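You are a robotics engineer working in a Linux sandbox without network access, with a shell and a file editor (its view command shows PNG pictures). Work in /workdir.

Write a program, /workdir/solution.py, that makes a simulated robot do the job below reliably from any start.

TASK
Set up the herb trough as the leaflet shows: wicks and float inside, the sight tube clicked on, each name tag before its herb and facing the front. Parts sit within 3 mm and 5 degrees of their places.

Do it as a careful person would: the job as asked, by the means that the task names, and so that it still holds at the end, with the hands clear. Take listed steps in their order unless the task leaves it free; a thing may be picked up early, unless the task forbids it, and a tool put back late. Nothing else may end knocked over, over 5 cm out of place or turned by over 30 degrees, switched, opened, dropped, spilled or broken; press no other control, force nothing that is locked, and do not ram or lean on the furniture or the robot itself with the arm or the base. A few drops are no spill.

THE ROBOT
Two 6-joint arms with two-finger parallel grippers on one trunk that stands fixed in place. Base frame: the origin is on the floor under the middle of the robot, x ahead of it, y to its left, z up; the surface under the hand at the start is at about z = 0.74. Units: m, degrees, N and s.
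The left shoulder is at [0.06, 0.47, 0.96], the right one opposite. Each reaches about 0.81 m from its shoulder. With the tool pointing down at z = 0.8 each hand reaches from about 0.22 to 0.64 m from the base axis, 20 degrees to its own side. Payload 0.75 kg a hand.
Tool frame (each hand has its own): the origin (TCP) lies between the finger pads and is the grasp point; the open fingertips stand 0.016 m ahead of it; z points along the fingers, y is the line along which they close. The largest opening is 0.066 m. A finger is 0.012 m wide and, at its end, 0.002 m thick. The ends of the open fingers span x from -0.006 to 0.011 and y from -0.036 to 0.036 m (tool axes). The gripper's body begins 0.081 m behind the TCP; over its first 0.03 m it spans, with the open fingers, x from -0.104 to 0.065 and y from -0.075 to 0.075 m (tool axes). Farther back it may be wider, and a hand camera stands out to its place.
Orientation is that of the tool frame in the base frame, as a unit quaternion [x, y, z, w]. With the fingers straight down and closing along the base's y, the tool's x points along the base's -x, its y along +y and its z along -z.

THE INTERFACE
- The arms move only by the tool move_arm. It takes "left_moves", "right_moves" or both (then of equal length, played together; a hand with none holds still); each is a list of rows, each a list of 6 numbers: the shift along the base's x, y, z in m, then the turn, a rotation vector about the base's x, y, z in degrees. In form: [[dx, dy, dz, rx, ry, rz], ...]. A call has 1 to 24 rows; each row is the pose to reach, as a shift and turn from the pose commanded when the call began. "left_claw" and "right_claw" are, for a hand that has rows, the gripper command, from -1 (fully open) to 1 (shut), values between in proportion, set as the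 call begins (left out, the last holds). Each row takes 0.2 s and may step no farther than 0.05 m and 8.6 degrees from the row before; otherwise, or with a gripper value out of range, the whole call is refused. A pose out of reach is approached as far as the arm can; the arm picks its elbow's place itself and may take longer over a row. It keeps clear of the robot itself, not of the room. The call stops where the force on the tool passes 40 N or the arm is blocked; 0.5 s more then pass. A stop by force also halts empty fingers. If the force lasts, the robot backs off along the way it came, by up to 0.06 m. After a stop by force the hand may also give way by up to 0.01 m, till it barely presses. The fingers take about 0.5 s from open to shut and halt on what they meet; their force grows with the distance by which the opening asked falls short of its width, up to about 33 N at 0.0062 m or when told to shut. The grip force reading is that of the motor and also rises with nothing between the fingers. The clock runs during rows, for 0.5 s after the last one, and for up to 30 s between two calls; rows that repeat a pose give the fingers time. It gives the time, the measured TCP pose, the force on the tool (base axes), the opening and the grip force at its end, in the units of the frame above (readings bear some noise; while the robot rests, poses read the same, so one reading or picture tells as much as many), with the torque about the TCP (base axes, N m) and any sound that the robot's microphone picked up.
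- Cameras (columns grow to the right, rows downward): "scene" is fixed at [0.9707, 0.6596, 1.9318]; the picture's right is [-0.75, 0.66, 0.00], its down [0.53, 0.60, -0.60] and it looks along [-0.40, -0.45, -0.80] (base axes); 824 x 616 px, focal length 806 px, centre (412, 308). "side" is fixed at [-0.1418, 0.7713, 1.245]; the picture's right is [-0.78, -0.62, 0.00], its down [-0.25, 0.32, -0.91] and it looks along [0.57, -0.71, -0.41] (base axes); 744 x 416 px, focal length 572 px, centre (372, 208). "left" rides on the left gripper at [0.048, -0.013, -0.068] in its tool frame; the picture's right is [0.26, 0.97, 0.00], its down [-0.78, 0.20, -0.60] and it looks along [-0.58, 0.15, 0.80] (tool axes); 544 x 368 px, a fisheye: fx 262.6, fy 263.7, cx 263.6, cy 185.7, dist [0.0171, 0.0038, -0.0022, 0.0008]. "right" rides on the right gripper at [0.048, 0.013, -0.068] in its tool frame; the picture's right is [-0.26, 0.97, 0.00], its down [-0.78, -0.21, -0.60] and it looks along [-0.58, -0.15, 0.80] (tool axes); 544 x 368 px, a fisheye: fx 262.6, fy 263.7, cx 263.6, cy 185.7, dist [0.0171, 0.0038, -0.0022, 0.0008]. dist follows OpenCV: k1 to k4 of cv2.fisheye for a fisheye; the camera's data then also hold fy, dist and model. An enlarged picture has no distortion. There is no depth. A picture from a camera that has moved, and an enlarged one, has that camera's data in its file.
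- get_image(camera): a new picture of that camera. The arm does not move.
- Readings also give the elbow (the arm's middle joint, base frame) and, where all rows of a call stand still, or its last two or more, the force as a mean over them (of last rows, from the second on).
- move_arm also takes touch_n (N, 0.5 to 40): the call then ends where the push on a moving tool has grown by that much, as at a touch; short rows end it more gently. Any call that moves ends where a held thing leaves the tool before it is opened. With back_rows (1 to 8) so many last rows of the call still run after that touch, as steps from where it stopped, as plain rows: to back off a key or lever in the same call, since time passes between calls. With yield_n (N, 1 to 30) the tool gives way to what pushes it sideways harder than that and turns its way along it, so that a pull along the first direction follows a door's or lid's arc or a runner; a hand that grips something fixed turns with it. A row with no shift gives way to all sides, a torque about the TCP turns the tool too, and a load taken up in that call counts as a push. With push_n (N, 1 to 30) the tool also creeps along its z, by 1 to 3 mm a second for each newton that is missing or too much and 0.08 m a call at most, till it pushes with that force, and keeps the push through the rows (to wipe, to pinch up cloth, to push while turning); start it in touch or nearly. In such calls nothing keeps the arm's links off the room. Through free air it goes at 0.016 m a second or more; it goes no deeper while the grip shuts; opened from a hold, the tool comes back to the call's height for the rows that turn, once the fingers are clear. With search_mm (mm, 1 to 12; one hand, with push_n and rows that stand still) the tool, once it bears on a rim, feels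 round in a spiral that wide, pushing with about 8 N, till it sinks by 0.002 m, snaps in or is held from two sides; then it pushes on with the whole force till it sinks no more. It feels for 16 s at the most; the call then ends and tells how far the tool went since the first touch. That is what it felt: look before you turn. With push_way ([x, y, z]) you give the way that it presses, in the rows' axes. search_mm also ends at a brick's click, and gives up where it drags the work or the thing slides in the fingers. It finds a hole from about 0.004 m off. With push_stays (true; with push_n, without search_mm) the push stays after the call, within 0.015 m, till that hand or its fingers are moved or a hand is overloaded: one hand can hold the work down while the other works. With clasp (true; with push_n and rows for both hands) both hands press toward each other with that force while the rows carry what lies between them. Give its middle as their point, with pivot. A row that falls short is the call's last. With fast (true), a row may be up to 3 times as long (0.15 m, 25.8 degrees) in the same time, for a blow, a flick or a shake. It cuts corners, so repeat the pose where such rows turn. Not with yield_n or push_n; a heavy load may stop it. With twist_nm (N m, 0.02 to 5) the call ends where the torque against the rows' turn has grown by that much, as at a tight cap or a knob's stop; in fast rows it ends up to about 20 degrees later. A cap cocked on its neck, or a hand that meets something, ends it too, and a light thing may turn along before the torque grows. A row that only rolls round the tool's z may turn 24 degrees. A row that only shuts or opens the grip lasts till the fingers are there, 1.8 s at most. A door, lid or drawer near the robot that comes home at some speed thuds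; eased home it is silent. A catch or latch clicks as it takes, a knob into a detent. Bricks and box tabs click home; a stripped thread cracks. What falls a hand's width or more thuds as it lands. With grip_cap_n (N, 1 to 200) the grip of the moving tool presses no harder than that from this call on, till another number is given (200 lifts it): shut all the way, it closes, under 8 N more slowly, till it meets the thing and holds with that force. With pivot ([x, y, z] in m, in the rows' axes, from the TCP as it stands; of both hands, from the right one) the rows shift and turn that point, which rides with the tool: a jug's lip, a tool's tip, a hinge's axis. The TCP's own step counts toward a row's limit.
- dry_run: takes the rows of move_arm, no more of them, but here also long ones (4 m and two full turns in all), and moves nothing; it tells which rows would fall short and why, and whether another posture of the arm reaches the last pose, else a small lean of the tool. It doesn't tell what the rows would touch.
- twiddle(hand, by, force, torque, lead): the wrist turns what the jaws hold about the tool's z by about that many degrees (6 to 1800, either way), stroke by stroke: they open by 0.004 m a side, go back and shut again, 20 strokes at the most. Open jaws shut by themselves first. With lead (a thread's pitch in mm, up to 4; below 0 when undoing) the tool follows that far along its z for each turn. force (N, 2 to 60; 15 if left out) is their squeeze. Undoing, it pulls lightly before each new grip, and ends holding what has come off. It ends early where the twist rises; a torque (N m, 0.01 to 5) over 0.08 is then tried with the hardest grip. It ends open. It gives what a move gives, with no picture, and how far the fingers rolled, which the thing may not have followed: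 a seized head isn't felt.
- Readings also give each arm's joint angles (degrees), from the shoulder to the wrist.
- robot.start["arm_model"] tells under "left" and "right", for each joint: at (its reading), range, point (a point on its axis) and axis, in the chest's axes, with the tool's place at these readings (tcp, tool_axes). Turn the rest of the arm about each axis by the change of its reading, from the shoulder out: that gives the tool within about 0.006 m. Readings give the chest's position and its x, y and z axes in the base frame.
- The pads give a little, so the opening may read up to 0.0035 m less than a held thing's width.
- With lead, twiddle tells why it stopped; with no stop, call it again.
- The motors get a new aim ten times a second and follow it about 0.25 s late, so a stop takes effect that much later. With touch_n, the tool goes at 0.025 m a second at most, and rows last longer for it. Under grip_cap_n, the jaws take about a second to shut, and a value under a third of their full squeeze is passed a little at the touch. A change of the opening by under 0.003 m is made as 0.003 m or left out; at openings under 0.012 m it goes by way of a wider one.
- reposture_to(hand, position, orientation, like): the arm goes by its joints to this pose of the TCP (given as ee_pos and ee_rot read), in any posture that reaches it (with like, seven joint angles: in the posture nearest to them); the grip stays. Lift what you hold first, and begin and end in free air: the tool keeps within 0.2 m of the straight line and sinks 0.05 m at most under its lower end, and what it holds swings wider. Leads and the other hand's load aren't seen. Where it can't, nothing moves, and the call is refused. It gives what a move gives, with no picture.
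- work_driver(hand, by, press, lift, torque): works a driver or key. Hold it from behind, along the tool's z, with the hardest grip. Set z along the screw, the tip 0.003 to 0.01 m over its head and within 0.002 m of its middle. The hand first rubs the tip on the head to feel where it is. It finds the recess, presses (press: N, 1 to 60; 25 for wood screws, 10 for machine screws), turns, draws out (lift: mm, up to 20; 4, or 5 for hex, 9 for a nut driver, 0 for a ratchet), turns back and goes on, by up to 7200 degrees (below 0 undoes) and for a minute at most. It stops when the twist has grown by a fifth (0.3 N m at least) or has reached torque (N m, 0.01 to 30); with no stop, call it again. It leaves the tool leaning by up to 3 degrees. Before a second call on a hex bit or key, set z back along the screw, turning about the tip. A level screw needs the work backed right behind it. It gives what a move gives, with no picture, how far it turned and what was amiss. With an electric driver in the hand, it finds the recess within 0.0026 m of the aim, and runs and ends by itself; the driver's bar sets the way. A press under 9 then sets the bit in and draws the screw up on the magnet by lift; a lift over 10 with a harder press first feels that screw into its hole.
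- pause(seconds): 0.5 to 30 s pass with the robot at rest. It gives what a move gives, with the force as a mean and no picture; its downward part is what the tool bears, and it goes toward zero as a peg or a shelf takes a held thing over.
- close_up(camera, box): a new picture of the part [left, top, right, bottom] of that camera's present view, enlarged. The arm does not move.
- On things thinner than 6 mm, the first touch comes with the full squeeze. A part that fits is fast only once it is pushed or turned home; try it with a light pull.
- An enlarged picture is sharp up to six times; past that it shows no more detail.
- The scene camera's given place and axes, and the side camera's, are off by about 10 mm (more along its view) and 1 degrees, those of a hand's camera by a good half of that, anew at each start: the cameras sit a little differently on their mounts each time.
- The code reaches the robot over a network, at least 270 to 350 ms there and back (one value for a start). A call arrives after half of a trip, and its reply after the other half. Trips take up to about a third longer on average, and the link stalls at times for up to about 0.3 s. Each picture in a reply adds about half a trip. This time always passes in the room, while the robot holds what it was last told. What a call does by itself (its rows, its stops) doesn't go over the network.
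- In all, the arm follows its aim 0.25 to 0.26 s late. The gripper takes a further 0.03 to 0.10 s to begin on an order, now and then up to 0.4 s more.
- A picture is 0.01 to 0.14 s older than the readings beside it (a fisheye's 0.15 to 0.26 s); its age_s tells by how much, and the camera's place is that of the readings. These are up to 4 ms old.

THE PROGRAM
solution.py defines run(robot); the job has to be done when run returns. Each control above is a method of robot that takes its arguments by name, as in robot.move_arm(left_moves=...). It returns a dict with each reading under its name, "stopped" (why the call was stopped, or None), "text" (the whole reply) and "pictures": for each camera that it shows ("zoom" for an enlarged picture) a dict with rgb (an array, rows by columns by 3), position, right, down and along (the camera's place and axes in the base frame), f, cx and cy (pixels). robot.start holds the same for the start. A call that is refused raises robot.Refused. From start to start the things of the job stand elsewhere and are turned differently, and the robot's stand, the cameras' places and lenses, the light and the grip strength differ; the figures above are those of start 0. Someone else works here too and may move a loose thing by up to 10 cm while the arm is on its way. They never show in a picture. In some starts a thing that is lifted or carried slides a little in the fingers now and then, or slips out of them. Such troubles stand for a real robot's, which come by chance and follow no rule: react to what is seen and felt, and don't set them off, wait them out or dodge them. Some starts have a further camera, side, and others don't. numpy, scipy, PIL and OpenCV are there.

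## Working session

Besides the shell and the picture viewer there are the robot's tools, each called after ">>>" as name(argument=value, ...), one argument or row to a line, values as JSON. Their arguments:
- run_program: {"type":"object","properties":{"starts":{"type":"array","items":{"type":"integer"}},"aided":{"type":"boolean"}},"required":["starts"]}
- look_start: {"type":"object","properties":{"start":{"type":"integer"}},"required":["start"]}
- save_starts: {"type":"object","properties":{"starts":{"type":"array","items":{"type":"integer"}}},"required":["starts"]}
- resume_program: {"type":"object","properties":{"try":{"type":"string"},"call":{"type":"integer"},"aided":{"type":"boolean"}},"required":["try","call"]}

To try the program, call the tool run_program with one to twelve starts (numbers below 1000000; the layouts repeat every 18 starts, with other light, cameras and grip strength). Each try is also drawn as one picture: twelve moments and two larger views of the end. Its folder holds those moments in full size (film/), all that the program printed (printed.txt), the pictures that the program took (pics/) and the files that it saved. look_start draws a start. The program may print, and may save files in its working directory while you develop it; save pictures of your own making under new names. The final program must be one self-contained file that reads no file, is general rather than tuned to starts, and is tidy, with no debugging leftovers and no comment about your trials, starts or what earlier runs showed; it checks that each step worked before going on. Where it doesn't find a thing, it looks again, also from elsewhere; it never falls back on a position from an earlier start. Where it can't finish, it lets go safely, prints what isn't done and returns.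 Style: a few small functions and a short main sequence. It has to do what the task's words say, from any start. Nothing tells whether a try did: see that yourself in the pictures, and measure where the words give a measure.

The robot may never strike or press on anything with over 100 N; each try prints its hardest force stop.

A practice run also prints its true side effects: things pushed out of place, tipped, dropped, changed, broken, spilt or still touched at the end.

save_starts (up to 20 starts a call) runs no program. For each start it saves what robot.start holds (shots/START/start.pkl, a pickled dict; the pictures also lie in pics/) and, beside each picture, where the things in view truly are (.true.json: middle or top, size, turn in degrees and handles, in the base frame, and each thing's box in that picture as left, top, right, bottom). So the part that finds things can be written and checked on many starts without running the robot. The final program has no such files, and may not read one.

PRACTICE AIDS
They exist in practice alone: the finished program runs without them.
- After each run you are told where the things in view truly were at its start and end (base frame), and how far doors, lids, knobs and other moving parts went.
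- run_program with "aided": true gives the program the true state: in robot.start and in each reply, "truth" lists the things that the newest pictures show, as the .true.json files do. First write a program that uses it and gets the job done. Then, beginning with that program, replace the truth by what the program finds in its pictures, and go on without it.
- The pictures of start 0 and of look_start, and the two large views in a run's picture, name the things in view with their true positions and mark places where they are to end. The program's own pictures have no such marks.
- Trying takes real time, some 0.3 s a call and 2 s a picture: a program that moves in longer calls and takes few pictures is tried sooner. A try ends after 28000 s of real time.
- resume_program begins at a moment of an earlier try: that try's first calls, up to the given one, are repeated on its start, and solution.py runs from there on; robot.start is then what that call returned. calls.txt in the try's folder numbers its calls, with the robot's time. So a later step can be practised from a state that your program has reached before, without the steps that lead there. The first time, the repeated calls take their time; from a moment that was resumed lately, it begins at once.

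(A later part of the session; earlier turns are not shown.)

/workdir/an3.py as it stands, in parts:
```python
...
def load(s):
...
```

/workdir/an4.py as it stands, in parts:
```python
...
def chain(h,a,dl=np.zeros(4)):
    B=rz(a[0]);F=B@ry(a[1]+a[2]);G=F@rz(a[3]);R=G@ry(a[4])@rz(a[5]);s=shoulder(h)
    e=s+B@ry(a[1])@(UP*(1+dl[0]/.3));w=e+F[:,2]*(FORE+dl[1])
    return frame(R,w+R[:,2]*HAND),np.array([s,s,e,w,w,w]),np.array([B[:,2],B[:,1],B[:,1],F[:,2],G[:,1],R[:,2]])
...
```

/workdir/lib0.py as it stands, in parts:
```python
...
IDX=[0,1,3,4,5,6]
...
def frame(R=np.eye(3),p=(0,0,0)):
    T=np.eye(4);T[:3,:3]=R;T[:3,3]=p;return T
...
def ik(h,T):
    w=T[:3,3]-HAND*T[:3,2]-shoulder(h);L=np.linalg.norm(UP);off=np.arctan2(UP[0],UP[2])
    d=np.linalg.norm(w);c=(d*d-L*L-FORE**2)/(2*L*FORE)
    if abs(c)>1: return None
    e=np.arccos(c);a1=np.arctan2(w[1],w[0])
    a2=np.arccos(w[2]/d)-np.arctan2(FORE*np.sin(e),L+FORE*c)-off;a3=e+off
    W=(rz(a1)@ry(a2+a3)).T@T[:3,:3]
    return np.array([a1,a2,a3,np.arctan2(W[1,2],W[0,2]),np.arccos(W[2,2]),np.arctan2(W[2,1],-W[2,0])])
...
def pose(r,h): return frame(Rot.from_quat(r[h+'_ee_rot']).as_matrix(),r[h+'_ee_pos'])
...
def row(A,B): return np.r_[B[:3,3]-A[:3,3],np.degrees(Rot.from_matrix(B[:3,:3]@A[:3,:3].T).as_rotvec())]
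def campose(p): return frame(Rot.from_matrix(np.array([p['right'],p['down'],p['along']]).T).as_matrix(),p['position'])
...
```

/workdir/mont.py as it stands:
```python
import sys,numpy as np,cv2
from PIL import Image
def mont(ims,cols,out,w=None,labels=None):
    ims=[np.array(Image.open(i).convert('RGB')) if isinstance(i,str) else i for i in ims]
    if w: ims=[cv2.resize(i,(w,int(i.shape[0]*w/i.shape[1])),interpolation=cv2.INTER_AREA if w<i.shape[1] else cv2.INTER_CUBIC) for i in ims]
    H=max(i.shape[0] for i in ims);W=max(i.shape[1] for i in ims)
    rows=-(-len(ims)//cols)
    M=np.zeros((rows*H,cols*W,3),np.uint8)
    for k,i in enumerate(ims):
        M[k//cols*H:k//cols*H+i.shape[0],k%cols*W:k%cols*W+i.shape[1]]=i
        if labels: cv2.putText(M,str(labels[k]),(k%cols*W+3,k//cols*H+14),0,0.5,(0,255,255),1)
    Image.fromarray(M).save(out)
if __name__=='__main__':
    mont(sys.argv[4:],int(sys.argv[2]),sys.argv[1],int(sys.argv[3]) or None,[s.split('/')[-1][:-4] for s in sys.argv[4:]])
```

View /workdir/v/a.png

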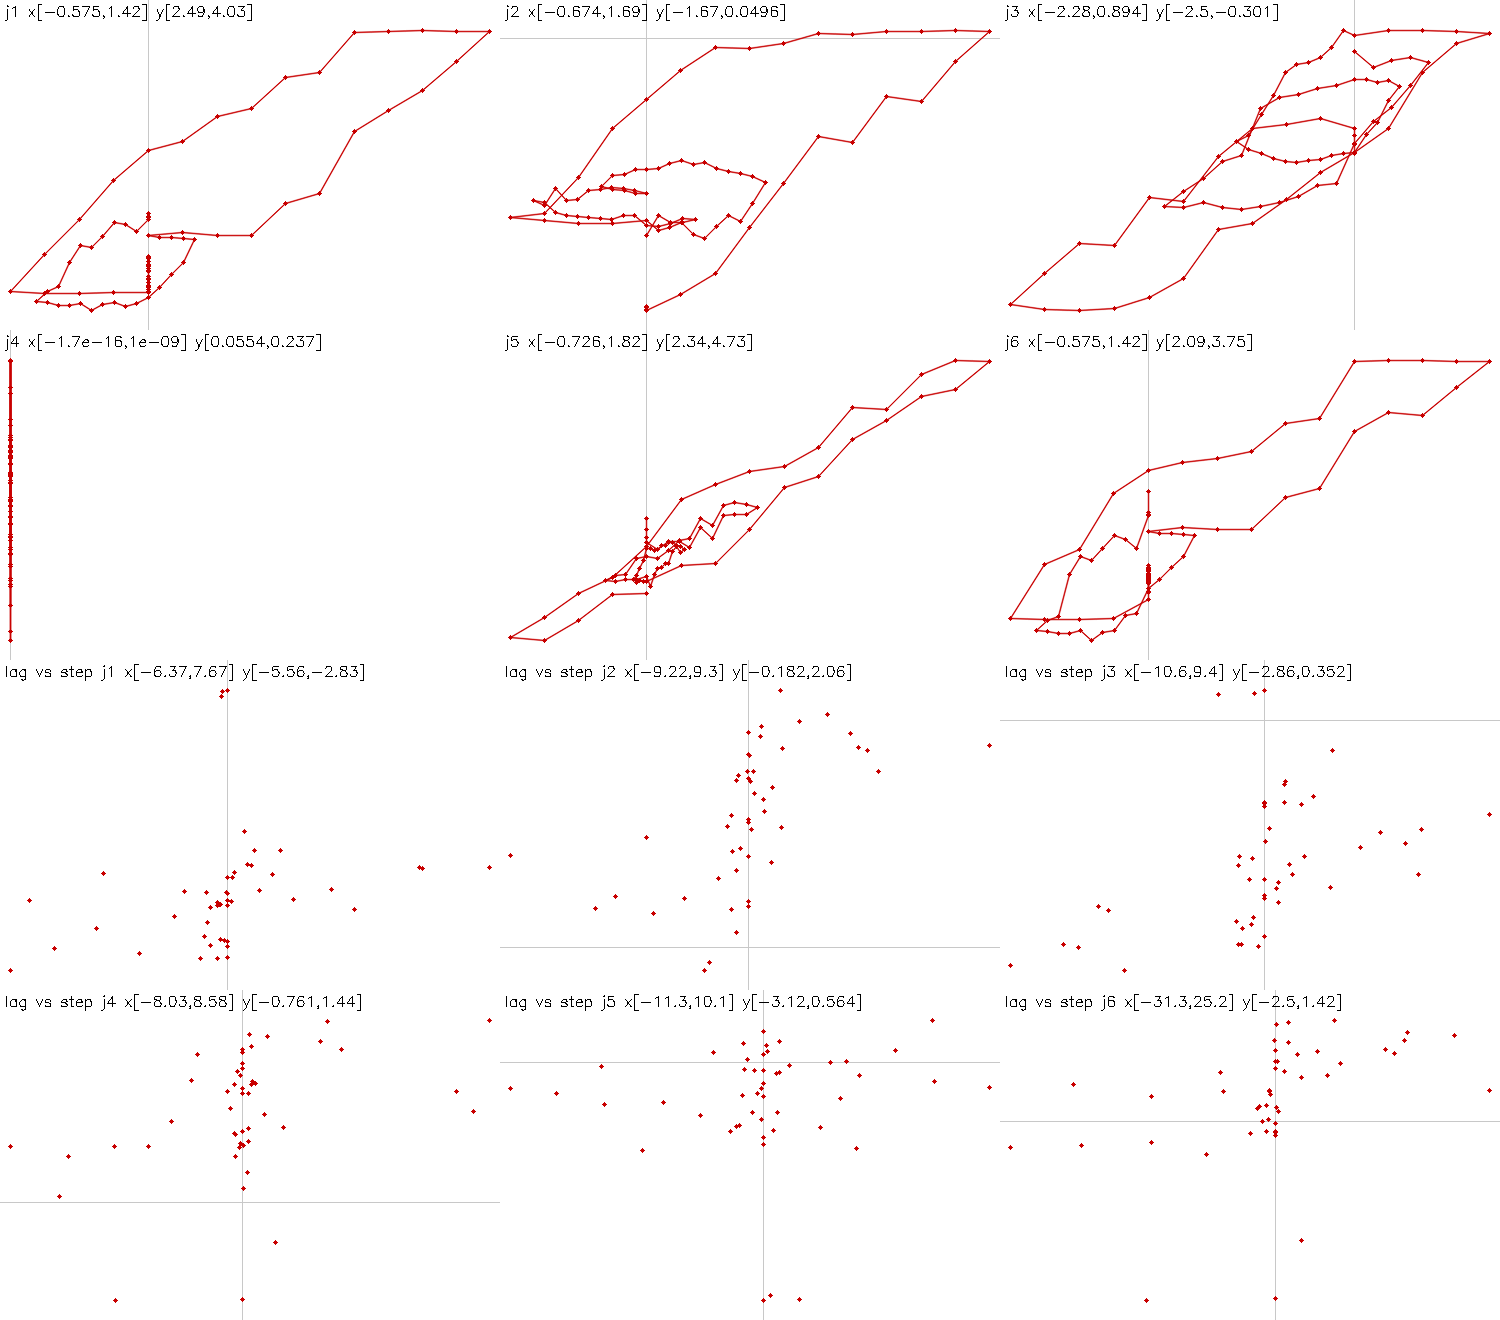

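```bash
cd /workdir; python3 - <<'E'
from lib0 import *
np.set_printoptions(precision=2,suppress=True,linewidth=220)
for s in (0,3):
  L=pickle.load(open(f'runs/003_start{s}/log.pkl','rb'));h='right'
  c=np.zeros(3);T0=pose(L[4][1],h)
  for (dl,dr,n,ho),r in L[5:(55 if s==0 else 30)]:
    c=c+dr[:3];print(c*1e3,row(T0,pose(r,h))*[1e3,1e3,1e3,1,1,1],np.degrees(ik(h,pose(r,h))),np.array(r['right_joint angles'])[IDX],r['time_s'])
E
```

```text
[1. 0. 0.] [ 0.   -0.3  -1.    0.    0.11  0.11] [ 21.36   5.21 100.48   0.22  74.84  21.07] [ 21.4   5.2 100.5   0.2  74.9  21.1] 7.2
[2. 0. 0.] [ 0.   -0.3  -1.6  -0.11  0.23  0.12] [ 21.39   5.34 100.44   0.15  74.9   21.12] [ 21.4   5.4 100.5   0.2  74.9  21.1] 8.2
[3. 0. 0.] [ 0.2  -0.2  -3.3  -0.23  0.46  0.12] [ 21.41   5.63 100.41   0.12  74.91  21.15] [ 21.4   5.6 100.5   0.2  74.9  21.1] 9.3
[4. 0. 0.] [ 1.6  -0.2  -4.   -0.23  0.46  0.12] [ 21.33   5.9  100.19   0.12  74.85  21.07] [ 21.3   5.9 100.2   0.2  74.9  21. ] 10.3
[5. 0. 0.] [ 2.8   0.   -4.1  -0.23  0.57  0.12] [21.27  6.18 99.83  0.16 75.03 21.  ] [21.3  6.1 99.9  0.2 75.  20.9] 11.4
[6. 0. 0.] [ 3.    0.   -4.   -0.23  0.46  0.12] [21.28  6.14 99.86  0.12 74.93 21.02] [21.3  6.1 99.9  0.2 75.  20.9] 12.4
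[7. 0. 0.] [ 4.3   0.   -4.   -0.23  0.57  0.12] [21.19  6.43 99.49  0.16 75.13 20.92] [21.2  6.4 99.6  0.2 75.1 20.9] 13.6
[8. 0. 0.] [ 4.5  -0.9  -3.9  -0.23  0.57  0.23] [21.05  6.4  99.51  0.16 75.14 20.67] [21.1  6.4 99.5  0.2 75.1 20.7] 14.7
[9. 0. 0.] [ 5.7  -0.6  -4.3  -0.23  0.57  0.23] [21.03  6.64 99.27  0.16 75.14 20.64] [21.   6.6 99.3  0.2 75.2 20.7] 15.8
[10.  0.  0.] [ 6.8  -0.6  -4.3  -0.23  0.57  0.23] [20.97  6.83 99.02  0.16 75.2  20.59] [21.   6.8 99.   0.2 75.2 20.6] 16.8
[9. 0. 0.] [ 6.9  -0.6  -4.2  -0.23  0.57  0.23] [20.97  6.84 98.99  0.16 75.22 20.58] [21.   6.8 99.   0.2 75.2 20.6] 17.8
[8. 0. 0.] [ 6.9  -0.7  -4.1  -0.23  0.57  0.23] [20.95  6.83 98.98  0.16 75.24 20.57] [21.   6.8 99.   0.2 75.2 20.6] 18.8
[7. 0. 0.] [ 6.9  -0.7  -4.2  -0.23  0.57  0.23] [20.95  6.83 98.99  0.16 75.22 20.57] [21.   6.8 99.   0.2 75.2 20.6] 19.9
[6. 0. 0.] [ 7.1  -0.7  -4.5  -0.23  0.46  0.23] [20.96  6.81 99.08  0.12 75.05 20.59] [21.   6.8 99.1  0.2 75.1 20.6] 21.0
[5. 0. 0.] [ 6.2  -1.   -5.3  -0.23  0.69  0.23] [20.93  6.82 99.23  0.2  75.1  20.53] [20.9  6.8 99.3  0.2 75.  20.6] 22.0
[4. 0. 0.] [ 5.   -1.5  -6.8  -0.34  0.8   0.23] [20.95  6.76 99.61  0.13 74.93 20.58] [20.9  6.8 99.6  0.2 75.  20.6] 23.0
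[3. 0. 0.] [ 4.8  -1.5  -6.8  -0.34  0.8   0.23] [20.97  6.72 99.66  0.13 74.92 20.59] [21.   6.8 99.6  0.2 75.  20.6] 24.1
[2. 0. 0.] [ 4.2  -1.7  -7.8  -0.34  0.92  0.12] [20.95  6.73 99.85  0.17 74.83 20.67] [21.   6.7 99.8  0.2 74.9 20.6] 25.2
[1. 0. 0.] [ 3.4  -1.9  -7.9  -0.34  0.92  0.12] [ 20.96   6.59 100.06   0.17  74.76  20.69] [ 21.    6.7 100.    0.2  74.9  20.6] 26.2
[0. 0. 0.] [ 2.5  -2.   -7.5  -0.34  0.92  0.  ] [ 21.     6.41 100.22   0.18  74.78  20.83] [ 21.    6.4 100.3   0.2  74.8  20.8] 27.2
[-1.  0.  0.] [ 1.5  -2.   -7.3  -0.34  0.92  0.  ] [ 21.05   6.23 100.41   0.18  74.76  20.89] [ 21.1   6.2 100.4   0.2  74.8  20.9] 28.3
[-2.  0.  0.] [-0.3  -2.2  -7.5  -0.34  0.92  0.  ] [ 21.12   5.93 100.85   0.18  74.63  20.96] [ 21.1   6.  100.8   0.2  74.7  20.9] 29.3
[-3.  0.  0.] [-1.5  -2.2  -7.2  -0.34  0.92  0.  ] [ 21.19   5.71 101.08   0.18  74.62  21.02] [ 21.2   5.8 101.    0.2  74.7  21. ] 30.4
[-4.  0.  0.] [-2.   -1.5  -7.4  -0.34  0.92  0.  ] [ 21.31   5.68 101.15   0.18  74.57  21.15] [ 21.3   5.7 101.1   0.2  74.7  21.1] 31.4
[-3.  0.  0.] [-2.1  -1.5  -7.4  -0.34  0.92  0.  ] [ 21.32   5.67 101.17   0.18  74.57  21.15] [ 21.3   5.7 101.1   0.2  74.7  21.1] 32.5
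[-2.  0.  0.] [-2.2  -1.5  -7.3  -0.34  0.92  0.  ] [ 21.32   5.65 101.18   0.19  74.58  21.16] [ 21.3   5.7 101.1   0.2  74.6  21.1] 33.5
[-1.  0.  0.] [-2.2  -1.5  -7.3  -0.34  0.92  0.  ] [ 21.32   5.65 101.18   0.19  74.58  21.16] [ 21.3   5.7 101.1   0.2  74.6  21.1] 34.6
[0. 0. 0.] [-2.1  -1.4  -7.2  -0.34  0.92  0.  ] [ 21.33   5.66 101.14   0.19  74.6   21.17] [ 21.3   5.7 101.1   0.2  74.6  21.1] 35.6
[0. 1. 0.] [-2.   -1.4  -7.   -0.34  0.8   0.  ] [ 21.35   5.6  101.18   0.14  74.52  21.19] [ 21.3   5.7 101.1   0.2  74.6  21.1] 36.6
[0. 2. 0.] [-1.7  -1.4  -6.5  -0.34  0.8   0.  ] [ 21.33   5.63 101.05   0.14  74.63  21.18] [ 21.3   5.7 101.    0.2  74.7  21.1] 37.6
[0. 3. 0.] [-1.5  -1.3  -6.3  -0.34  0.8   0.  ] [ 21.34   5.65 100.97   0.14  74.68  21.18] [ 21.3   5.7 101.    0.2  74.7  21.1] 38.6
[0. 4. 0.] [-1.7  -0.3  -5.6  -0.34  0.69  0.  ] [ 21.51   5.58 100.92   0.1   74.69  21.37] [ 21.5   5.7 100.8   0.2  74.7  21.3] 39.7
[0. 5. 0.] [-1.9   0.   -5.4  -0.34  0.69  0.  ] [ 21.56   5.56 100.91   0.1   74.72  21.42] [ 21.5   5.7 100.8   0.2  74.8  21.4] 40.7
[0. 6. 0.] [-2.4   2.2  -5.5  -0.34  0.69  0.  ] [ 21.9    5.63 100.84   0.11  74.72  21.76] [ 21.8   5.7 100.8   0.2  74.8  21.6] 41.7
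[0. 7. 0.] [-2.2   3.1  -5.1  -0.34  0.69  0.  ] [ 22.02   5.7  100.67   0.11  74.82  21.87] [ 22.    5.7 100.7   0.2  74.8  21.7] 42.8
[0. 8. 0.] [-2.    4.2  -4.1  -0.23  0.57  0.12] [ 22.13   5.66 100.52   0.18  74.86  21.85] [ 22.1   5.7 100.5   0.2  74.8  21.9] 43.8
[0. 9. 0.] [-1.4   5.4  -4.   -0.23  0.46  0.12] [ 22.29   5.77 100.36   0.14  74.81  22.02] [ 22.3   5.8 100.4   0.2  74.8  22. ] 44.8
[ 0. 10.  0.] [-1.7   6.6  -4.6  -0.23  0.57  0.12] [ 22.45   5.9  100.31   0.19  74.84  22.17] [ 22.4   6.  100.3   0.2  74.8  22.2] 45.8
[0. 9. 0.] [-1.5   6.7  -4.5  -0.23  0.57  0.12] [ 22.45   5.93 100.24   0.19  74.87  22.17] [ 22.4   6.  100.2   0.2  74.9  22.2] 46.9
[0. 8. 0.] [-1.4   6.8  -4.5  -0.23  0.57  0.12] [ 22.46   5.96 100.21   0.19  74.87  22.18] [ 22.4   6.  100.2   0.2  74.9  22.2] 47.9
[0. 7. 0.] [-1.3   6.8  -4.4  -0.23  0.57  0.12] [ 22.45   5.97 100.17   0.19  74.9   22.18] [ 22.4   6.  100.2   0.2  74.9  22.2] 48.9
[0. 6. 0.] [-1.2   6.8  -4.4  -0.23  0.57  0.12] [ 22.45   5.99 100.15   0.19  74.9   22.17] [ 22.4   6.  100.2   0.2  74.9  22.1] 50.0
[0. 5. 0.] [-0.5   5.5  -4.6  -0.23  0.57  0.23] [ 22.23   6.02 100.14   0.18  74.88  21.83] [ 22.2   6.  100.2   0.2  74.9  21.9] 51.0
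[0. 4. 0.] [-0.5   5.3  -4.6  -0.23  0.57  0.23] [ 22.2    6.01 100.16   0.18  74.87  21.81] [ 22.2   6.  100.2   0.2  74.9  21.9] 52.0
[0. 3. 0.] [ 0.    4.3  -4.8  -0.23  0.57  0.23] [ 22.03   6.04 100.16   0.18  74.84  21.64] [ 22.    6.  100.2   0.2  74.9  21.7] 53.1
[0. 2. 0.] [ 0.    4.   -4.8  -0.23  0.57  0.23] [ 21.99   6.02 100.19   0.18  74.83  21.6 ] [ 22.    6.  100.2   0.2  74.9  21.6] 54.1
[0. 1. 0.] [ 0.2   3.1  -4.7  -0.23  0.57  0.12] [ 21.85   5.98 100.21   0.18  74.84  21.57] [ 21.9   6.  100.2   0.2  74.9  21.5] 55.1
[0. 0. 0.] [ 0.3   2.8  -4.7  -0.23  0.57  0.12] [ 21.8    5.98 100.22   0.17  74.84  21.53] [ 21.8   6.  100.2   0.2  74.8  21.5] 56.2
[ 0. -1.  0.] [ 0.5   1.3  -5.4  -0.34  0.57  0.12] [ 21.64   5.98 100.36   0.06  74.75  21.39] [ 21.6   6.  100.3   0.2  74.8  21.3] 57.2
[ 0. -2.  0.] [ 0.8  -0.1  -5.7  -0.34  0.57  0.23] [ 21.42   5.95 100.46   0.06  74.68  21.06] [ 21.4   6.  100.4   0.2  74.8  21.1] 58.2
[1. 0. 0.] [-0.3   0.   -0.8  -0.11  0.11  0.  ] [ 21.38   5.21 100.79  -0.14  74.92  21.31] [ 21.3   5.3 100.7  -0.1  75.   21.2] 7.5
[2. 0. 0.] [ 0.    0.   -1.9  -0.11  0.34 -0.  ] [ 21.32   5.45 100.7   -0.05  74.98  21.22] [ 21.3   5.4 100.7  -0.1  75.   21.2] 8.5
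[3. 0. 0.] [ 0.   -0.2  -3.1  -0.12  0.57 -0.  ] [ 21.25   5.63 100.7    0.03  75.01  21.13] [ 21.3   5.6 100.7  -0.1  75.   21.2] 9.6
[4. 0. 0.] [ 0.2   0.   -4.   -0.23  0.57 -0.  ] [ 21.33   5.75 100.72  -0.08  74.91  21.23] [ 21.3   5.8 100.7  -0.1  75.   21.2] 10.7
[5. 0. 0.] [ 1.    0.3  -4.4  -0.23  0.69  0.11] [ 21.3    6.   100.49  -0.04  75.01  21.08] [ 21.3   6.  100.5  -0.1  75.   21.1] 11.7
[6. 0. 0.] [ 1.8   0.5  -4.7  -0.23  0.69  0.11] [ 21.29   6.16 100.33  -0.04  75.    21.07] [ 21.3   6.2 100.3  -0.1  75.1  21. ] 12.8
[7. 0. 0.] [ 3.2  -0.4  -3.8  -0.23  0.69  0.11] [21.08  6.29 99.98 -0.04 75.22 20.87] [ 21.1   6.3 100.    0.   75.2  20.9] 14.0
[8. 0. 0.] [ 3.7  -0.4  -4.2  -0.23  0.69  0.11] [21.06  6.39 99.92 -0.05 75.17 20.84] [21.1  6.5 99.9  0.  75.2 20.9] 15.0
[9. 0. 0.] [ 4.6   0.2  -4.9  -0.23  0.69  0.11] [21.09  6.62 99.76 -0.04 75.11 20.87] [21.1  6.6 99.7  0.  75.2 20.9] 16.1
[10.  0.  0.] [ 6.   -0.6  -3.8  -0.23  0.69 -0.  ] [20.9   6.74 99.38 -0.05 75.37 20.8 ] [20.9  6.8 99.4  0.  75.4 20.7] 17.2
[9. 0. 0.] [ 6.2  -0.6  -3.7  -0.23  0.69 -0.  ] [20.89  6.77 99.32 -0.05 75.4  20.79] [20.9  6.8 99.3  0.  75.4 20.7] 18.3
[8. 0. 0.] [ 6.3  -0.6  -3.7  -0.23  0.57 -0.  ] [20.91  6.72 99.38 -0.09 75.28 20.82] [20.9  6.8 99.3  0.  75.4 20.7] 19.4
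[7. 0. 0.] [ 6.5  -0.6  -3.7  -0.23  0.57 -0.  ] [20.9   6.76 99.34 -0.09 75.29 20.81] [20.9  6.8 99.3  0.  75.3 20.7] 20.4
[6. 0. 0.] [ 6.5  -0.5  -3.9  -0.12  0.57 -0.  ] [20.86  6.75 99.39  0.02 75.2  20.74] [20.9  6.8 99.3  0.  75.3 20.7] 21.5
[5. 0. 0.] [ 5.9  -0.9  -4.8  -0.23  0.69 -0.  ] [20.87  6.76 99.55 -0.05 75.17 20.77] [20.9  6.8 99.5  0.  75.2 20.7] 22.6
[4. 0. 0.] [ 5.8  -1.   -4.9  -0.23  0.69 -0.  ] [20.86  6.74 99.6  -0.05 75.15 20.76] [20.9  6.8 99.6  0.  75.2 20.7] 23.7
[3. 0. 0.] [ 4.   -1.9  -6.5  -0.34  0.92 -0.  ] [ 20.84   6.63 100.07  -0.08  75.04  20.75] [ 20.9   6.7 100.1   0.   75.1  20.7] 24.8
[2. 0. 0.] [ 3.9  -1.9  -6.8  -0.34  0.92 -0.  ] [ 20.85   6.63 100.13  -0.08  74.98  20.75] [ 20.9   6.6 100.2   0.   75.   20.7] 25.9
[1. 0. 0.] [ 2.9  -2.1  -7.2  -0.34  0.92 -0.  ] [ 20.87   6.47 100.42  -0.08  74.85  20.78] [ 20.9   6.5 100.4   0.   74.8  20.7] 27.0
[0. 0. 0.] [ 2.1  -2.4  -6.6  -0.23  0.8  -0.  ] [ 20.84   6.19 100.67  -0.01  74.74  20.73] [ 20.9   6.2 100.6   0.   74.8  20.7] 28.0
[-1.  0.  0.] [ 1.6  -2.5  -6.9  -0.35  0.92 -0.12] [ 20.89   6.21 100.71  -0.07  74.83  20.91] [ 20.9   6.2 100.7   0.   74.8  20.8] 29.1
[-2.  0.  0.] [-0.2  -2.4  -5.9  -0.23  0.8  -0.12] [ 20.96   5.77 101.09  -0.    74.74  20.96] [ 21.    5.8 101.1   0.   74.8  21. ] 30.3
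[-3.  0.  0.] [-1.1  -2.6  -7.1  -0.35  0.92 -0.12] [ 21.02   5.76 101.33  -0.07  74.65  21.04] [ 21.    5.7 101.4   0.   74.6  21. ] 31.4
[-4.  0.  0.] [-1.3  -2.6  -7.1  -0.35  0.92 -0.12] [ 21.03   5.73 101.38  -0.07  74.64  21.05] [ 21.    5.7 101.4   0.   74.6  21. ] 32.5
[-3.  0.  0.] [-1.4  -2.6  -7.2  -0.35  0.92 -0.12] [ 21.03   5.72 101.41  -0.07  74.61  21.05] [ 21.    5.7 101.5   0.   74.6  21. ] 33.5
```

```bash
cd /workdir; python3 - <<'E'
from lib0 import *
import glob
np.set_printoptions(precision=4,suppress=True,linewidth=220)
for f in sorted(glob.glob('runs/005*/log.pkl')):
    L=pickle.load(open(f,'rb'))
    for h in('left','right'):
        M=np.array([np.linalg.inv(pose(p['r'],h))@campose(p['pic']) for p in L['pics'] if p['cam']==h])
        rv=np.degrees(Rot.from_matrix(M[:,:3,:3]).as_euler('ZYZ'))
        s=L['start']['pictures'][h]
        print(h,M[:,:3,3].mean(0)*1e3,M[:,:3,3].std(0)*1e3,rv.mean(0),rv.std(0),s['f'],s['fy'],s['cx'],s['cy'])
print({k:v for k,v in L['pics'][0]['pic'].items() if k!='rgb'});print({k:v for k,v in s.items() if k!='rgb'});print(L['start']['arm_model']['left'])
E
```

```text
left [ 47.4943 -13.0579 -67.7513] [0.341  0.2634 0.198 ] [165.1105  36.6812 -90.0734] [0.1063 0.0725 0.1119] 262.6 263.7 263.6 185.7
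right [ 47.5569  12.4049 -67.8148] [0.2125 0.1503 0.2298] [-165.259    36.6394  -90.0367] [0.0904 0.0807 0.1181] 262.6 263.7 263.6 185.7
left [ 47.9484 -12.7668 -67.8503] [0.2138 0.3059 0.1534] [165.2749  36.6325 -90.1195] [0.1118 0.0732 0.115 ] 262.6 263.7 263.6 185.7
right [ 47.7051  12.464  -67.8672] [0.1995 0.2487 0.1194] [-165.0921   36.5667  -90.1018] [0.0862 0.0524 0.0981] 262.6 263.7 263.6 185.7
left [ 48.0465 -12.289  -67.8628] [0.3248 0.462  0.1837] [165.1849  36.6404 -90.0328] [0.0811 0.0658 0.079 ] 262.6 263.7 263.6 185.7
right [ 47.7469  12.7996 -67.8222] [0.1818 0.2003 0.1803] [-165.1791   36.6102  -89.98  ] [0.0825 0.0351 0.0957] 262.6 263.7 263.6 185.7
left [ 47.0979 -12.7269 -67.6113] [0.2844 0.3973 0.1481] [165.0654  36.6481 -89.9987] [0.0997 0.0682 0.1006] 262.6 263.7 263.6 185.7
right [ 47.3947  12.468  -67.7907] [0.1376 0.1918 0.2264] [-165.289    36.6231  -89.978 ] [0.0967 0.0415 0.0881] 262.6 263.7 263.6 185.7
left [ 50.1978 -13.6952 -65.8287] [0.3441 0.3625 0.2355] [165.2658  36.7169 -90.0401] [0.1102 0.0575 0.1242] 262.6 263.7 263.6 185.7
right [ 47.7413  12.5084 -67.7931] [0.2723 0.2507 0.1646] [-165.0147   36.6768  -90.1337] [0.0643 0.0724 0.0759] 262.6 263.7 263.6 185.7
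left [ 48.0607 -12.6363 -67.8489] [0.2276 0.471  0.2309] [165.2159  36.6474 -89.9861] [0.0679 0.0628 0.0702] 262.6 263.7 263.6 185.7
right [ 47.7061  12.5661 -67.7648] [0.1568 0.27   0.1017] [-165.1178   36.6823  -90.0042] [0.1033 0.0419 0.1411] 262.6 263.7 263.6 185.7
{'position': array([0.3067, 0.0283, 0.9302]), 'right': array([ 0.3499,  0.9213, -0.1694]), 'down': array([ 0.5296, -0.0454,  0.847 ]), 'along': array([ 0.7727, -0.3861, -0.5038]), 'f': 293.2, 'cx': 275.5, 'cy': 348.0, 'age_s': 0.18}
{'position': array([ 0.3174, -0.3   ,  1.1429]), 'right': array([ 0.2533,  0.9674, -0.012 ]), 'down': array([ 0.7857, -0.1985,  0.5859]), 'along': array([ 0.5644, -0.1578, -0.8103]), 'f': 262.6, 'cx': 263.6, 'cy': 185.7, 'fy': 263.7, 'dist': array([ 0.0171,  0.0038, -0.0022,  0.0008]), 'model': 'fisheye', 'age_s': 0.245}
{'at': [55.4, 33.54, 0.0, 50.55, 0.04, 97.3, 55.08], 'range': [[-175.0, 175.0], [-104.0, 70.0], [0.0, 0.0], [2.0, 178.0], [-175.0, 175.0], [-105.0, 126.0], [-175.0, 175.0]], 'point': [[0.06, 0.47, -0.0481], [0.06, 0.47, 0.0], [0.06, 0.47, 0.0], [0.1823, 0.2927, 0.2171], [0.2953, 0.1289, 0.2377], [0.3518, 0.0471, 0.248], [0.3503, 0.0491, 0.1433]], 'axis': [[0.0, 0.0, -1.0], [0.8231, 0.5678, 0.0], [0.0, 0.0, 0.0], [0.8231, 0.5678, 0.0], [-0.5648, 0.8188, -0.103], [0.8232, 0.5678, -0.0007], [0.0143, -0.0195, 0.9997]], 'slides': [False, False, False, False, False, False, False], 'tcp': [0.349, 0.051, 0.0483], 'tool_axes': [[-0.9999, 0.0047, 0.0136], [0.005, 0.9998, 0.0195], [-0.0135, 0.0195, -0.9997]]}
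```

```bash
mkdir -p /workdir/src; cd /workdir; cat > src/10_geometry.py <<'E'
"""Sets up the self-watering herb trough with two arms and their hand cameras.

Lengths are in metres and angles in radians; a pose is a 4 x 4 matrix in the base frame.
"""
import itertools

import cv2
import numpy as np
from scipy import ndimage
from scipy.spatial.transform import Rotation

MM = 1e-3
DEG = np.pi / 180
X, Y, Z = np.eye(3)
TABLE = 0.740
BOARD = 0.749


class Failed(Exception):
    """A step did not work."""


# ---------------------------------------------------------------- geometry

def turn(axis, angle):
    """Poses turned about the x, y or z axis; angle may be an array."""
    i, j = {'x': (1, 2), 'y': (2, 0), 'z': (0, 1)}[axis]
    pose = np.zeros(np.shape(angle) + (4, 4)) + np.eye(4)
    pose[..., i, i] = pose[..., j, j] = np.cos(angle)
    pose[..., j, i] = np.sin(angle)
    pose[..., i, j] = -np.sin(angle)
    return pose


def shift(offset):
    pose = np.zeros(np.shape(offset)[:-1] + (4, 4)) + np.eye(4)
    pose[..., :3, 3] = offset
    return pose


def motion(step):
    """The pose given by a shift and a rotation vector."""
    pose = shift(step[:3])
    pose[:3, :3] = cv2.Rodrigues(np.array(step[3:], float))[0]
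    return pose


def difference(start, end):
    """The shift and the rotation vector, in base axes, that lead from one pose to another."""
    spin = Rotation.from_matrix(end[:3, :3] @ start[:3, :3].T).as_rotvec()
    return np.r_[end[:3, 3] - start[:3, 3], spin]


def apply(pose, points):
    return points @ pose[:3, :3].T + pose[:3, 3]


def norm(vectors):
    return np.linalg.norm(vectors, axis=-1)


def unit(vectors):
    return vectors / (norm(vectors)[..., None] + 1e-12)


def grid(*axes):
    """Every combination of the given coordinates, one to a row."""
    return np.stack(np.meshgrid(*axes, indexing='ij'), -1).reshape(-1, len(axes))


inv = np.linalg.inv


class Chain:
    """Kinematics of one arm, with errors in its joint zeros, its mounting and its link lengths."""
    SPREAD = np.r_[np.array([1, 1, 1, 4, 4, 4]) * DEG, [3 * MM] * 3, [0.5 * DEG] * 3, [2 * MM] * 2]
    LIMITS = np.array([[-170, -98, 22, -120, 18, -170], [170, 67, 170, 120, 122, 170]]) * DEG
    CRANK = np.arctan2(0.05955, 0.3)
    HAND = 0.1998

    def __init__(self, shoulder, errors=0 * SPREAD):
        self.zeros = errors[:6]
        self.base = shift(shoulder) @ motion(errors[6:12])
        self.upper, self.fore = errors[12:] + [np.hypot(0.05955, 0.3), 0.3]

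    def elbow(self, joints):
        a = (joints + self.zeros).T
        upper_arm = turn('y', a[1] + self.CRANK) @ shift(self.upper * Z)
        return self.base @ turn('z', a[0]) @ upper_arm @ turn('y', a[2] - self.CRANK)

    def tool(self, joints):
        a = (joints + self.zeros).T
        wrist = turn('z', a[3]) @ turn('y', a[4]) @ turn('z', a[5])
        return self.elbow(joints) @ shift(self.fore * Z) @ wrist @ shift(self.HAND * Z)

    def joints(self, tool):
        local = inv(self.base) @ tool
        x, y, z = (local[..., :3, 3] - self.HAND * local[..., :3, 2]).T
        cosine = (x * x + y * y + z * z - self.upper ** 2 - self.fore ** 2) / (2 * self.upper * self.fore)
        bend = np.arccos(np.clip(cosine, -1, 1))
        waist = np.arctan2(y, x)
        lean = np.arctan2(np.hypot(x, y), z)
        lean = lean - np.arctan2(self.fore * np.sin(bend), self.upper + self.fore * np.cos(bend))
        w = turn('y', -lean - bend) @ turn('z', -waist) @ local
        return np.stack([waist, lean - self.CRANK, bend + self.CRANK,
                         np.arctan2(w[..., 1, 2], w[..., 0, 2]), np.arccos(np.clip(w[..., 2, 2], -1, 1)),
                         np.arctan2(w[..., 2, 1], -w[..., 2, 0])], -1) - self.zeros

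    def allows(self, joints):
        return ((joints > self.LIMITS[0]) & (joints < self.LIMITS[1])).all(-1)
E
cat > src/30_view.py <<'E'


# ---------------------------------------------------------------- pictures

def reported_camera(picture):
    pose = shift(picture['position'])
    axes = np.array([picture['right'], picture['down'], picture['along']]).T
    pose[:3, :3] = Rotation.from_matrix(axes).as_matrix()
    return pose


class View:
    """An enlarged, undistorted picture from a hand camera."""

    def __init__(self, arm, picture):
        self.arm, self.gap, self.rgb = arm, arm.gap, picture['rgb']
        self.focal, self.centre = picture['f'], np.array([picture['cx'], picture['cy']]) - 0.5
        self.reported = reported_camera(picture)
        self.read_mount = inv(arm.read_pose()) @ self.reported
        self.locate()

    def locate(self):
        self.joints = self.arm.nominal.joints(self.reported @ inv(self.arm.read_mount))
        self.tool = self.arm.chain.tool(self.joints)
        self.pose = self.tool @ self.arm.mount
        self.eye = self.pose[:3, 3]

    def pixels(self, points):
        local = (points - self.eye) @ self.pose[:3, :3]
        return local[..., :2] / np.maximum(local[..., 2:], 5 * MM) * self.focal + self.centre

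    def rays(self, pixels):
        """Lines of sight in the camera's axes."""
        return np.concatenate([(pixels - self.centre) / self.focal, np.ones_like(pixels[..., :1])], -1)

    def on_level(self, pixels, height):
        rays = self.rays(pixels) @ self.pose[:3, :3].T
        return self.eye + rays * (height - self.eye[2]) / np.minimum(rays[..., 2:], -1e-3)

    def frames(self, pixels, margin=3):
        return ((pixels > margin) & (pixels < np.array(self.rgb.shape[1::-1]) - 1 - margin)).all(-1)
E
cat > src/40_calibrate.py <<'E'


# ---------------------------------------------------------------- calibration on the grain of the table

def grain_features(view, step=1.2 * MM):
    """Pixels and descriptors of features, found in the picture as it would look from straight above."""
    low = np.maximum(view.eye[:2] - 0.38, [0.16, -0.72])
    high = np.minimum(view.eye[:2] + 0.38, [0.85, 0.65])
    xs, ys = np.arange(low[0], high[0], step), np.arange(low[1], high[1], step)
    pixels = view.pixels(grid(xs, ys, [TABLE])).reshape(len(xs), len(ys), 2).astype(np.float32)
    flat = np.log(cv2.remap(view.rgb, pixels, None, cv2.INTER_LINEAR).astype(np.float32) + 8)
    warmth = cv2.blur(flat[..., 0] - flat[..., 2], (3, 3))
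    usable = cv2.erode((view.frames(pixels) & (warmth > 0.3)).astype(np.float32), np.ones((3, 3)))

    def smooth(image, sigma):
        return cv2.GaussianBlur(image * usable, (0, 0), sigma) / (cv2.GaussianBlur(usable, (0, 0), sigma) + 1e-4)

    detail = flat[..., :2].mean(-1)
    detail = (detail - smooth(detail, 6)) * usable
    detail = np.clip(128 + 40 * detail / np.sqrt(smooth(detail ** 2, 8) + 1e-4), 0, 255).astype(np.uint8)
    sift = cv2.SIFT_create(2500, edgeThreshold=15)
    spots = {point.pt: cv2.KeyPoint(*point.pt, point.size, 0, 0, point.octave)
             for point in sift.detect(detail, cv2.erode(usable, np.ones((9, 9))).astype(np.uint8))}
    spots, descriptors = sift.compute(detail, list(spots.values()))
    if len(spots) < 20:
        return np.zeros((0, 2)), np.zeros((0, 128), np.uint8)
    places = np.array([spot.pt[::-1] for spot in spots]) * step + low
    return view.pixels(np.c_[places, np.full(len(places), TABLE)]), descriptors.astype(np.uint8)


def match_views(first, second, features):
    """Pairs of pixels that show the same spots of the table or the boards."""
    (pixels_a, codes_a), (pixels_b, codes_b) = features[first], features[second]
    a = first.on_level(pixels_a, TABLE)[:, :2].astype(np.float32)
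    b = second.on_level(pixels_b, TABLE)[:, :2].astype(np.float32)
    near = (a * a).sum(1)[:, None] + (b * b).sum(1) - 2 * a @ b.T < 0.09 ** 2
    if near.any(1).sum() < 50:
        return pixels_a[:0], pixels_b[:0]
    likeness = unit(codes_a.astype(np.float32)) @ unit(codes_b.astype(np.float32)).T * near
    j = likeness.argmax(1)
    i = np.flatnonzero((likeness.argmax(0)[j] == np.arange(len(j))) & (likeness.max(1) > 0.9))
    if len(i) > 15:
        i = i[cv2.findHomography(a[i] / MM, b[j[i]] / MM, cv2.RANSAC, 3.0)[1].ravel() > 0]
    i = i[::1 + len(i) // 80] if len(i) > 15 else i[:0]
    return pixels_a[i], pixels_b[j[i]]


def crossings(cameras, which, rays):
    """Where matched lines of sight meet: the point, by how much they miss, and the parallax there."""
    eyes = cameras[which, :3, 3]
    ways = np.einsum('nkij,nkj->nki', cameras[which, :3, :3], rays)
    ways = ways / ways[..., 2:]
    feet = eyes + ways * (TABLE - eyes[..., 2:])
    apart, parallax = feet[:, 0] - feet[:, 1], ways[:, 1] - ways[:, 0]
    along = unit(parallax)
    height = (apart * along).sum(1) / (norm(parallax) + 1e-9)
    return feet.mean(1) + height[:, None] * Z, np.cross(apart, along)[:, 2], norm(parallax)


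def levels_of(points, parallax):
    """Tells for each point, of a cloud that may be tilted a little, whether it lies on the table or a board."""
    basis = np.c_[points[:, :2] - points[:, :2].mean(0), np.ones(len(points))]
    sure = np.flatnonzero(parallax > 0.3)
    sure = sure[::1 + len(sure) // 500]
    planes = grid(np.arange(-30, 31, 6), np.arange(-18, 19, 3), np.arange(-12, 13)) * MM
    heights = points[sure, 2] - planes @ basis[sure].T
    misfit = np.minimum(np.minimum(abs(heights - TABLE), abs(heights - BOARD)), 3 * MM)
    heights = points[:, 2] - basis @ planes[misfit.sum(1).argmin()]
    return np.where(heights < (TABLE + BOARD) / 2, TABLE, BOARD)


def solve(residuals, start, rounds):
    """Robust least squares for unknowns that are scaled to a prior spread of one, as the residuals are."""
    x = start
    for _ in range(rounds):
        r = residuals(x)
        slopes = np.array([(residuals(x + 1e-4 * e) - r) / 1e-4 for e in np.eye(len(x))])
        weighted = slopes / (1 + (r / max(2.0, 3 * np.median(abs(r)))) ** 2)
        x = x - np.linalg.solve(weighted @ slopes.T + np.eye(len(x)), weighted @ r + x)
    return x


def calibrate(arms, views):
    """Finds the errors of both arms and their camera mounts from overlapping pictures of the table."""
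    mount_spread = np.r_[5 * MM, 5 * MM, 10 * MM, [0.5 * DEG] * 3]
    features = {view: grain_features(view) for view in views}
    which, rays = [], []
    for (i, first), (j, second) in itertools.combinations(enumerate(views), 2):
        a, b = match_views(first, second, features)
        which += [(i, j)] * len(a)
        rays.append(np.stack([first.rays(a), second.rays(b)], 1))
    which, rays = np.array(which), np.concatenate(rays)
    if len(which) < 300:
        raise Failed('too little of the table was recognised to calibrate the arms')
    for arm in arms:
        steps = [difference(arm.read_mount, view.read_mount) for view in views if view.arm is arm]
        arm.read_mount = moved(arm.read_mount, np.mean(steps, 0))

    def meet(x):
        for arm, errors in zip(arms, x.reshape(len(arms), -1)):
            arm.chain = Chain(arm.shoulder, errors[:-6] * Chain.SPREAD)
            arm.mount = arm.read_mount @ motion(errors[-6:] * mount_spread)
        for view in views:
            view.locate()
        return crossings(np.array([view.pose for view in views]), which, rays)

    def residuals(x, levels, doubt):
        points, miss, parallax = meet(x)
        return np.r_[miss / (0.5 * MM), (points[:, 2] - levels) * parallax / np.hypot(0.5 * MM, doubt * parallax)]

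    x = np.zeros(len(arms) * (len(Chain.SPREAD) + 6))
    x = solve(lambda x: residuals(x, (TABLE + BOARD) / 2, 30 * MM), x, 5)
    for doubt in (2 * MM, 0.3 * MM):
        points, _, parallax = meet(x)
        levels = levels_of(points, parallax)
        x = solve(lambda x: residuals(x, levels, doubt), x, 3)
    return x, which, meet(x)
E
python3 - <<'E'
s=open('/workdir/src/10_geometry.py').read()
s=s.replace('''def apply(pose''','''def moved(pose, step):
    """The pose after a shift and a turn about its own origin, both in base axes."""
    return shift(pose[:3, 3]) @ motion(step) @ shift(-pose[:3, 3]) @ pose


def apply(pose''')
open('/workdir/src/10_geometry.py','w').write(s)
E
cat > off.py <<'E'
# offline helpers
import glob,pickle,sys,time,os
os.environ['OPENBLAS_NUM_THREADS']='1'
for _f in sorted(glob.glob('/workdir/src/[0-9]*.py')): exec(compile(open(_f).read(),_f,'exec'))
from mont import mont
np.set_printoptions(precision=2,suppress=True,linewidth=220)
class FakeArm:
    def __init__(s,name,start):
        s.name=name;s.shoulder=np.array([.06,.47 if name=='left' else -.47,.96]);s.nominal=Chain(s.shoulder);s.chain=Chain(s.shoulder);s.r=start
        s.read_mount=inv(s.read_pose())@reported_camera(start['pictures'][name]);s.mount=s.read_mount
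    @property
    def gap(s): return s.r[s.name+'_finger_gap']
    def read_pose(s):
        T=shift(s.r[s.name+'_ee_pos']);T[:3,:3]=Rotation.from_quat(s.r[s.name+'_ee_rot']).as_matrix();return T
def load5(s):
    L=pickle.load(open(f'/workdir/runs/005_start{s}/log.pkl','rb'))
    arms={h:FakeArm(h,L['start']) for h in('left','right')};V=[]
    for p in L['pics']:
        if p['cam'] in arms:
            arms[p['cam']].r=p['r'];v=View(arms[p['cam']],p['pic']);v.tag=p['tag'];V.append(v)
    return list(arms.values()),V,L['start']['truth']
E
cat > t_cal.py <<'E'
from off import *
for s in sys.argv[1:]:
    arms,V,tr=load5(s);W=[v for v in V if v.focal<400]
    t=time.time();x,which,(P,miss,par)=calibrate(arms,W)
    print(s,len(W),len(which),'t %.1f'%(time.time()-t),'miss med %.2f'%(np.median(abs(miss))/MM),np.bincount(which.ravel(),minlength=len(W)))
    h=(P[par>.3,2]-TABLE)/MM;print('  ',np.histogram(h,np.arange(-3.5,13))[0],np.median(h[abs(h)<3]),np.median(h[abs(h-9)<3]))
    for e in x.reshape(2,-1): print('  ',e[:6]*[1,1,1,4,4,4],e[6:9]*3,e[9:12]*.5,e[12:14]*2,e[14:17]*[5,5,10],e[17:]*.5)
    pickle.dump([(a.chain.__dict__,a.mount,a.read_mount) for a in arms],open(f'data/cal{s}.pkl','wb'))
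E
python3 t_cal.py 1 5 8 10 16 17
```

```text
1 36 8368 t 10.6 miss med 0.36 [ 183  795  955  749  493  454  506  518  255  477  435  599  314  385  231  487  359  577  750  396  214  719 1031  183  574  711  755  277  518  762   91   88  319  138  204  234]
   [ 129  340 1032 2249 1169  423  192  106   80   80  142  220  224  110   54   21] 0.055283633270730714 8.485334535636602
   [ 0.46 -0.17  0.13 -1.06  1.99 -2.03] [  0.74 -53.89 -24.47] [-0.02  0.14  0.11] [-35.09 -34.57] [-1.14 17.56 -6.75] [0.49 0.43 0.29]
   [ 0.89 -0.42  0.3  -2.48 -0.31 -6.12] [ -0.74  53.89 -24.56] [-0.4   0.17  0.22] [-34.8  -34.43] [ 1.85 15.43 -3.88] [ 0.66 -0.02 -0.16]
5 34 9656 t 10.0 miss med 0.35 [ 736  836  685  849  601  470  303  378  624  566  502  454  475  534  487  596  304  756  678  851  465  949  418  629  825  539  633  360 1035  317  753  106  304  294]
   [ 101  298 1146 3038 1365  408  188   94   72   89  161  255  183   87   46   27] 0.06685170714038069 8.267366821886835
   [-0.13 -0.32  0.09  0.11 -0.01 -1.1 ] [ -0.47 -52.58 -25.16] [ 0.18  0.16 -0.03] [-34.9  -34.42] [ -0.98  22.6  -11.18] [-0.11  0.61  0.44]
   [-0.74  0.19  0.33  2.67  0.49  4.48] [  0.47  52.58 -24.85] [ 0.38 -0.11 -0.18] [-34.98 -34.05] [-3.09 14.01 -8.7 ] [0.01 0.11 0.21]
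8 36 16518 t 10.8 miss med 0.26 [1000 1438 1450 1405 1336 1178 1445  672  551  465  598  529  262  690  400 1201  548 1373  239 1272 1442 1277 1036 1238 1105 1333 1104 1049 1051 1010  259  203  523  877 1062  415]
   [  80  296 1839 8242 2105  380  141   66   46   54  101  379  233   75   20   13] 0.02235626630542331 8.306594334509477
   [-0.28 -0.34 -0.62 -0.29 -1.09 -2.25] [ -0.16 -49.93 -23.69] [-0.05  0.65 -0.07] [-31.66 -31.18] [ 0.86  8.84 -6.58] [-0.17 -0.09 -0.12]
   [-0.02 -0.17 -0.42 -1.92  1.88  2.65] [  0.16  49.93 -23.17] [-0.31  0.27 -0.  ] [-31.45 -30.68] [ 0.52  7.24 -5.21] [ 0.47 -0.41 -0.26]
10 36 14610 t 10.0 miss med 0.28 [1209 1225 1227 1035 1165 1205  946  464  537  516  417  472  583  587  590  634  447 1163    0  884 1020 1314 1313 1141  858  961 1279 1184 1033 1197   20  286  228  287  997  796]
   [ 100  348 1659 6624 1825  383  150   82   56   75  121  464  465  162   42   18] 0.017291702633426276 8.551113204550598
   [ 0.69 -0.17  0.58 -1.77 -1.4  -3.37] [ -0.19 -49.01 -22.99] [-0.03 -0.17  0.17] [-33.51 -32.79] [-1.69 15.24 -4.29] [-0.41  0.4   0.25]
   [-1.03  0.08 -0.05  4.91 -1.17 -2.77] [  0.19  49.01 -23.21] [ 0.22 -0.16 -0.26] [-33.34 -32.43] [ 0.08 10.44  8.48] [ 0.13 -0.57 -0.48]
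16 35 8172 t 9.7 miss med 0.37 [556 975 351 325 730 238 743 100 345 358 412 470 365 505 363 264 198 966 816 195 628 505 452 463 491 593 115 782 838 890 693 140  67 323  89]
   [  94  262 1195 3043 1271  368  175   77   66   58  111  116   60   36   28   14] 0.02765989252861978 7.96739247132966
   [ 0.11 -0.19  0.1  -1.53 -0.57  2.54] [ -0.06 -55.43 -25.84] [-0.21  0.29  0.03] [-36.07 -35.55] [  1.2   17.3  -16.62] [-0.11 -0.32 -0.2 ]
   [-0.22 -0.53 -0.32  0.06  1.18 -1.27] [  0.06  55.43 -26.32] [-0.13  0.72 -0.06] [-36.74 -36.34] [  0.46  15.82 -16.58] [-0.42  0.41  0.27]
17 35 13357 t 9.6 miss med 0.26 [1035 1083 1142 1088 1235 1292 1134  339  636  533  436  520  418  430  495  354  305  159 1168 1103 1077 1152 1191  941 1088  971 1175  497 1218  969  128   27  130  378  867]
   [ 151  396 1797 5578 1908  513  148   82   38   51   99  387  389  124   26   14] 0.031104381075675036 8.51584741885436
   [-1.04 -0.5  -0.84  4.62  1.4  -2.12] [ -0.08 -45.88 -21.16] [ 0.41  0.84 -0.26] [-29.35 -28.1 ] [  2.43  13.16 -13.19] [0.55 0.28 0.14]
   [ 0.89 -0.02 -0.05 -2.62 -0.6   3.26] [  0.08  45.88 -20.03] [-0.25 -0.05  0.22] [-28.06 -27.75] [-3.16 10.32  8.57] [ 0.56 -0.23 -0.08]
```

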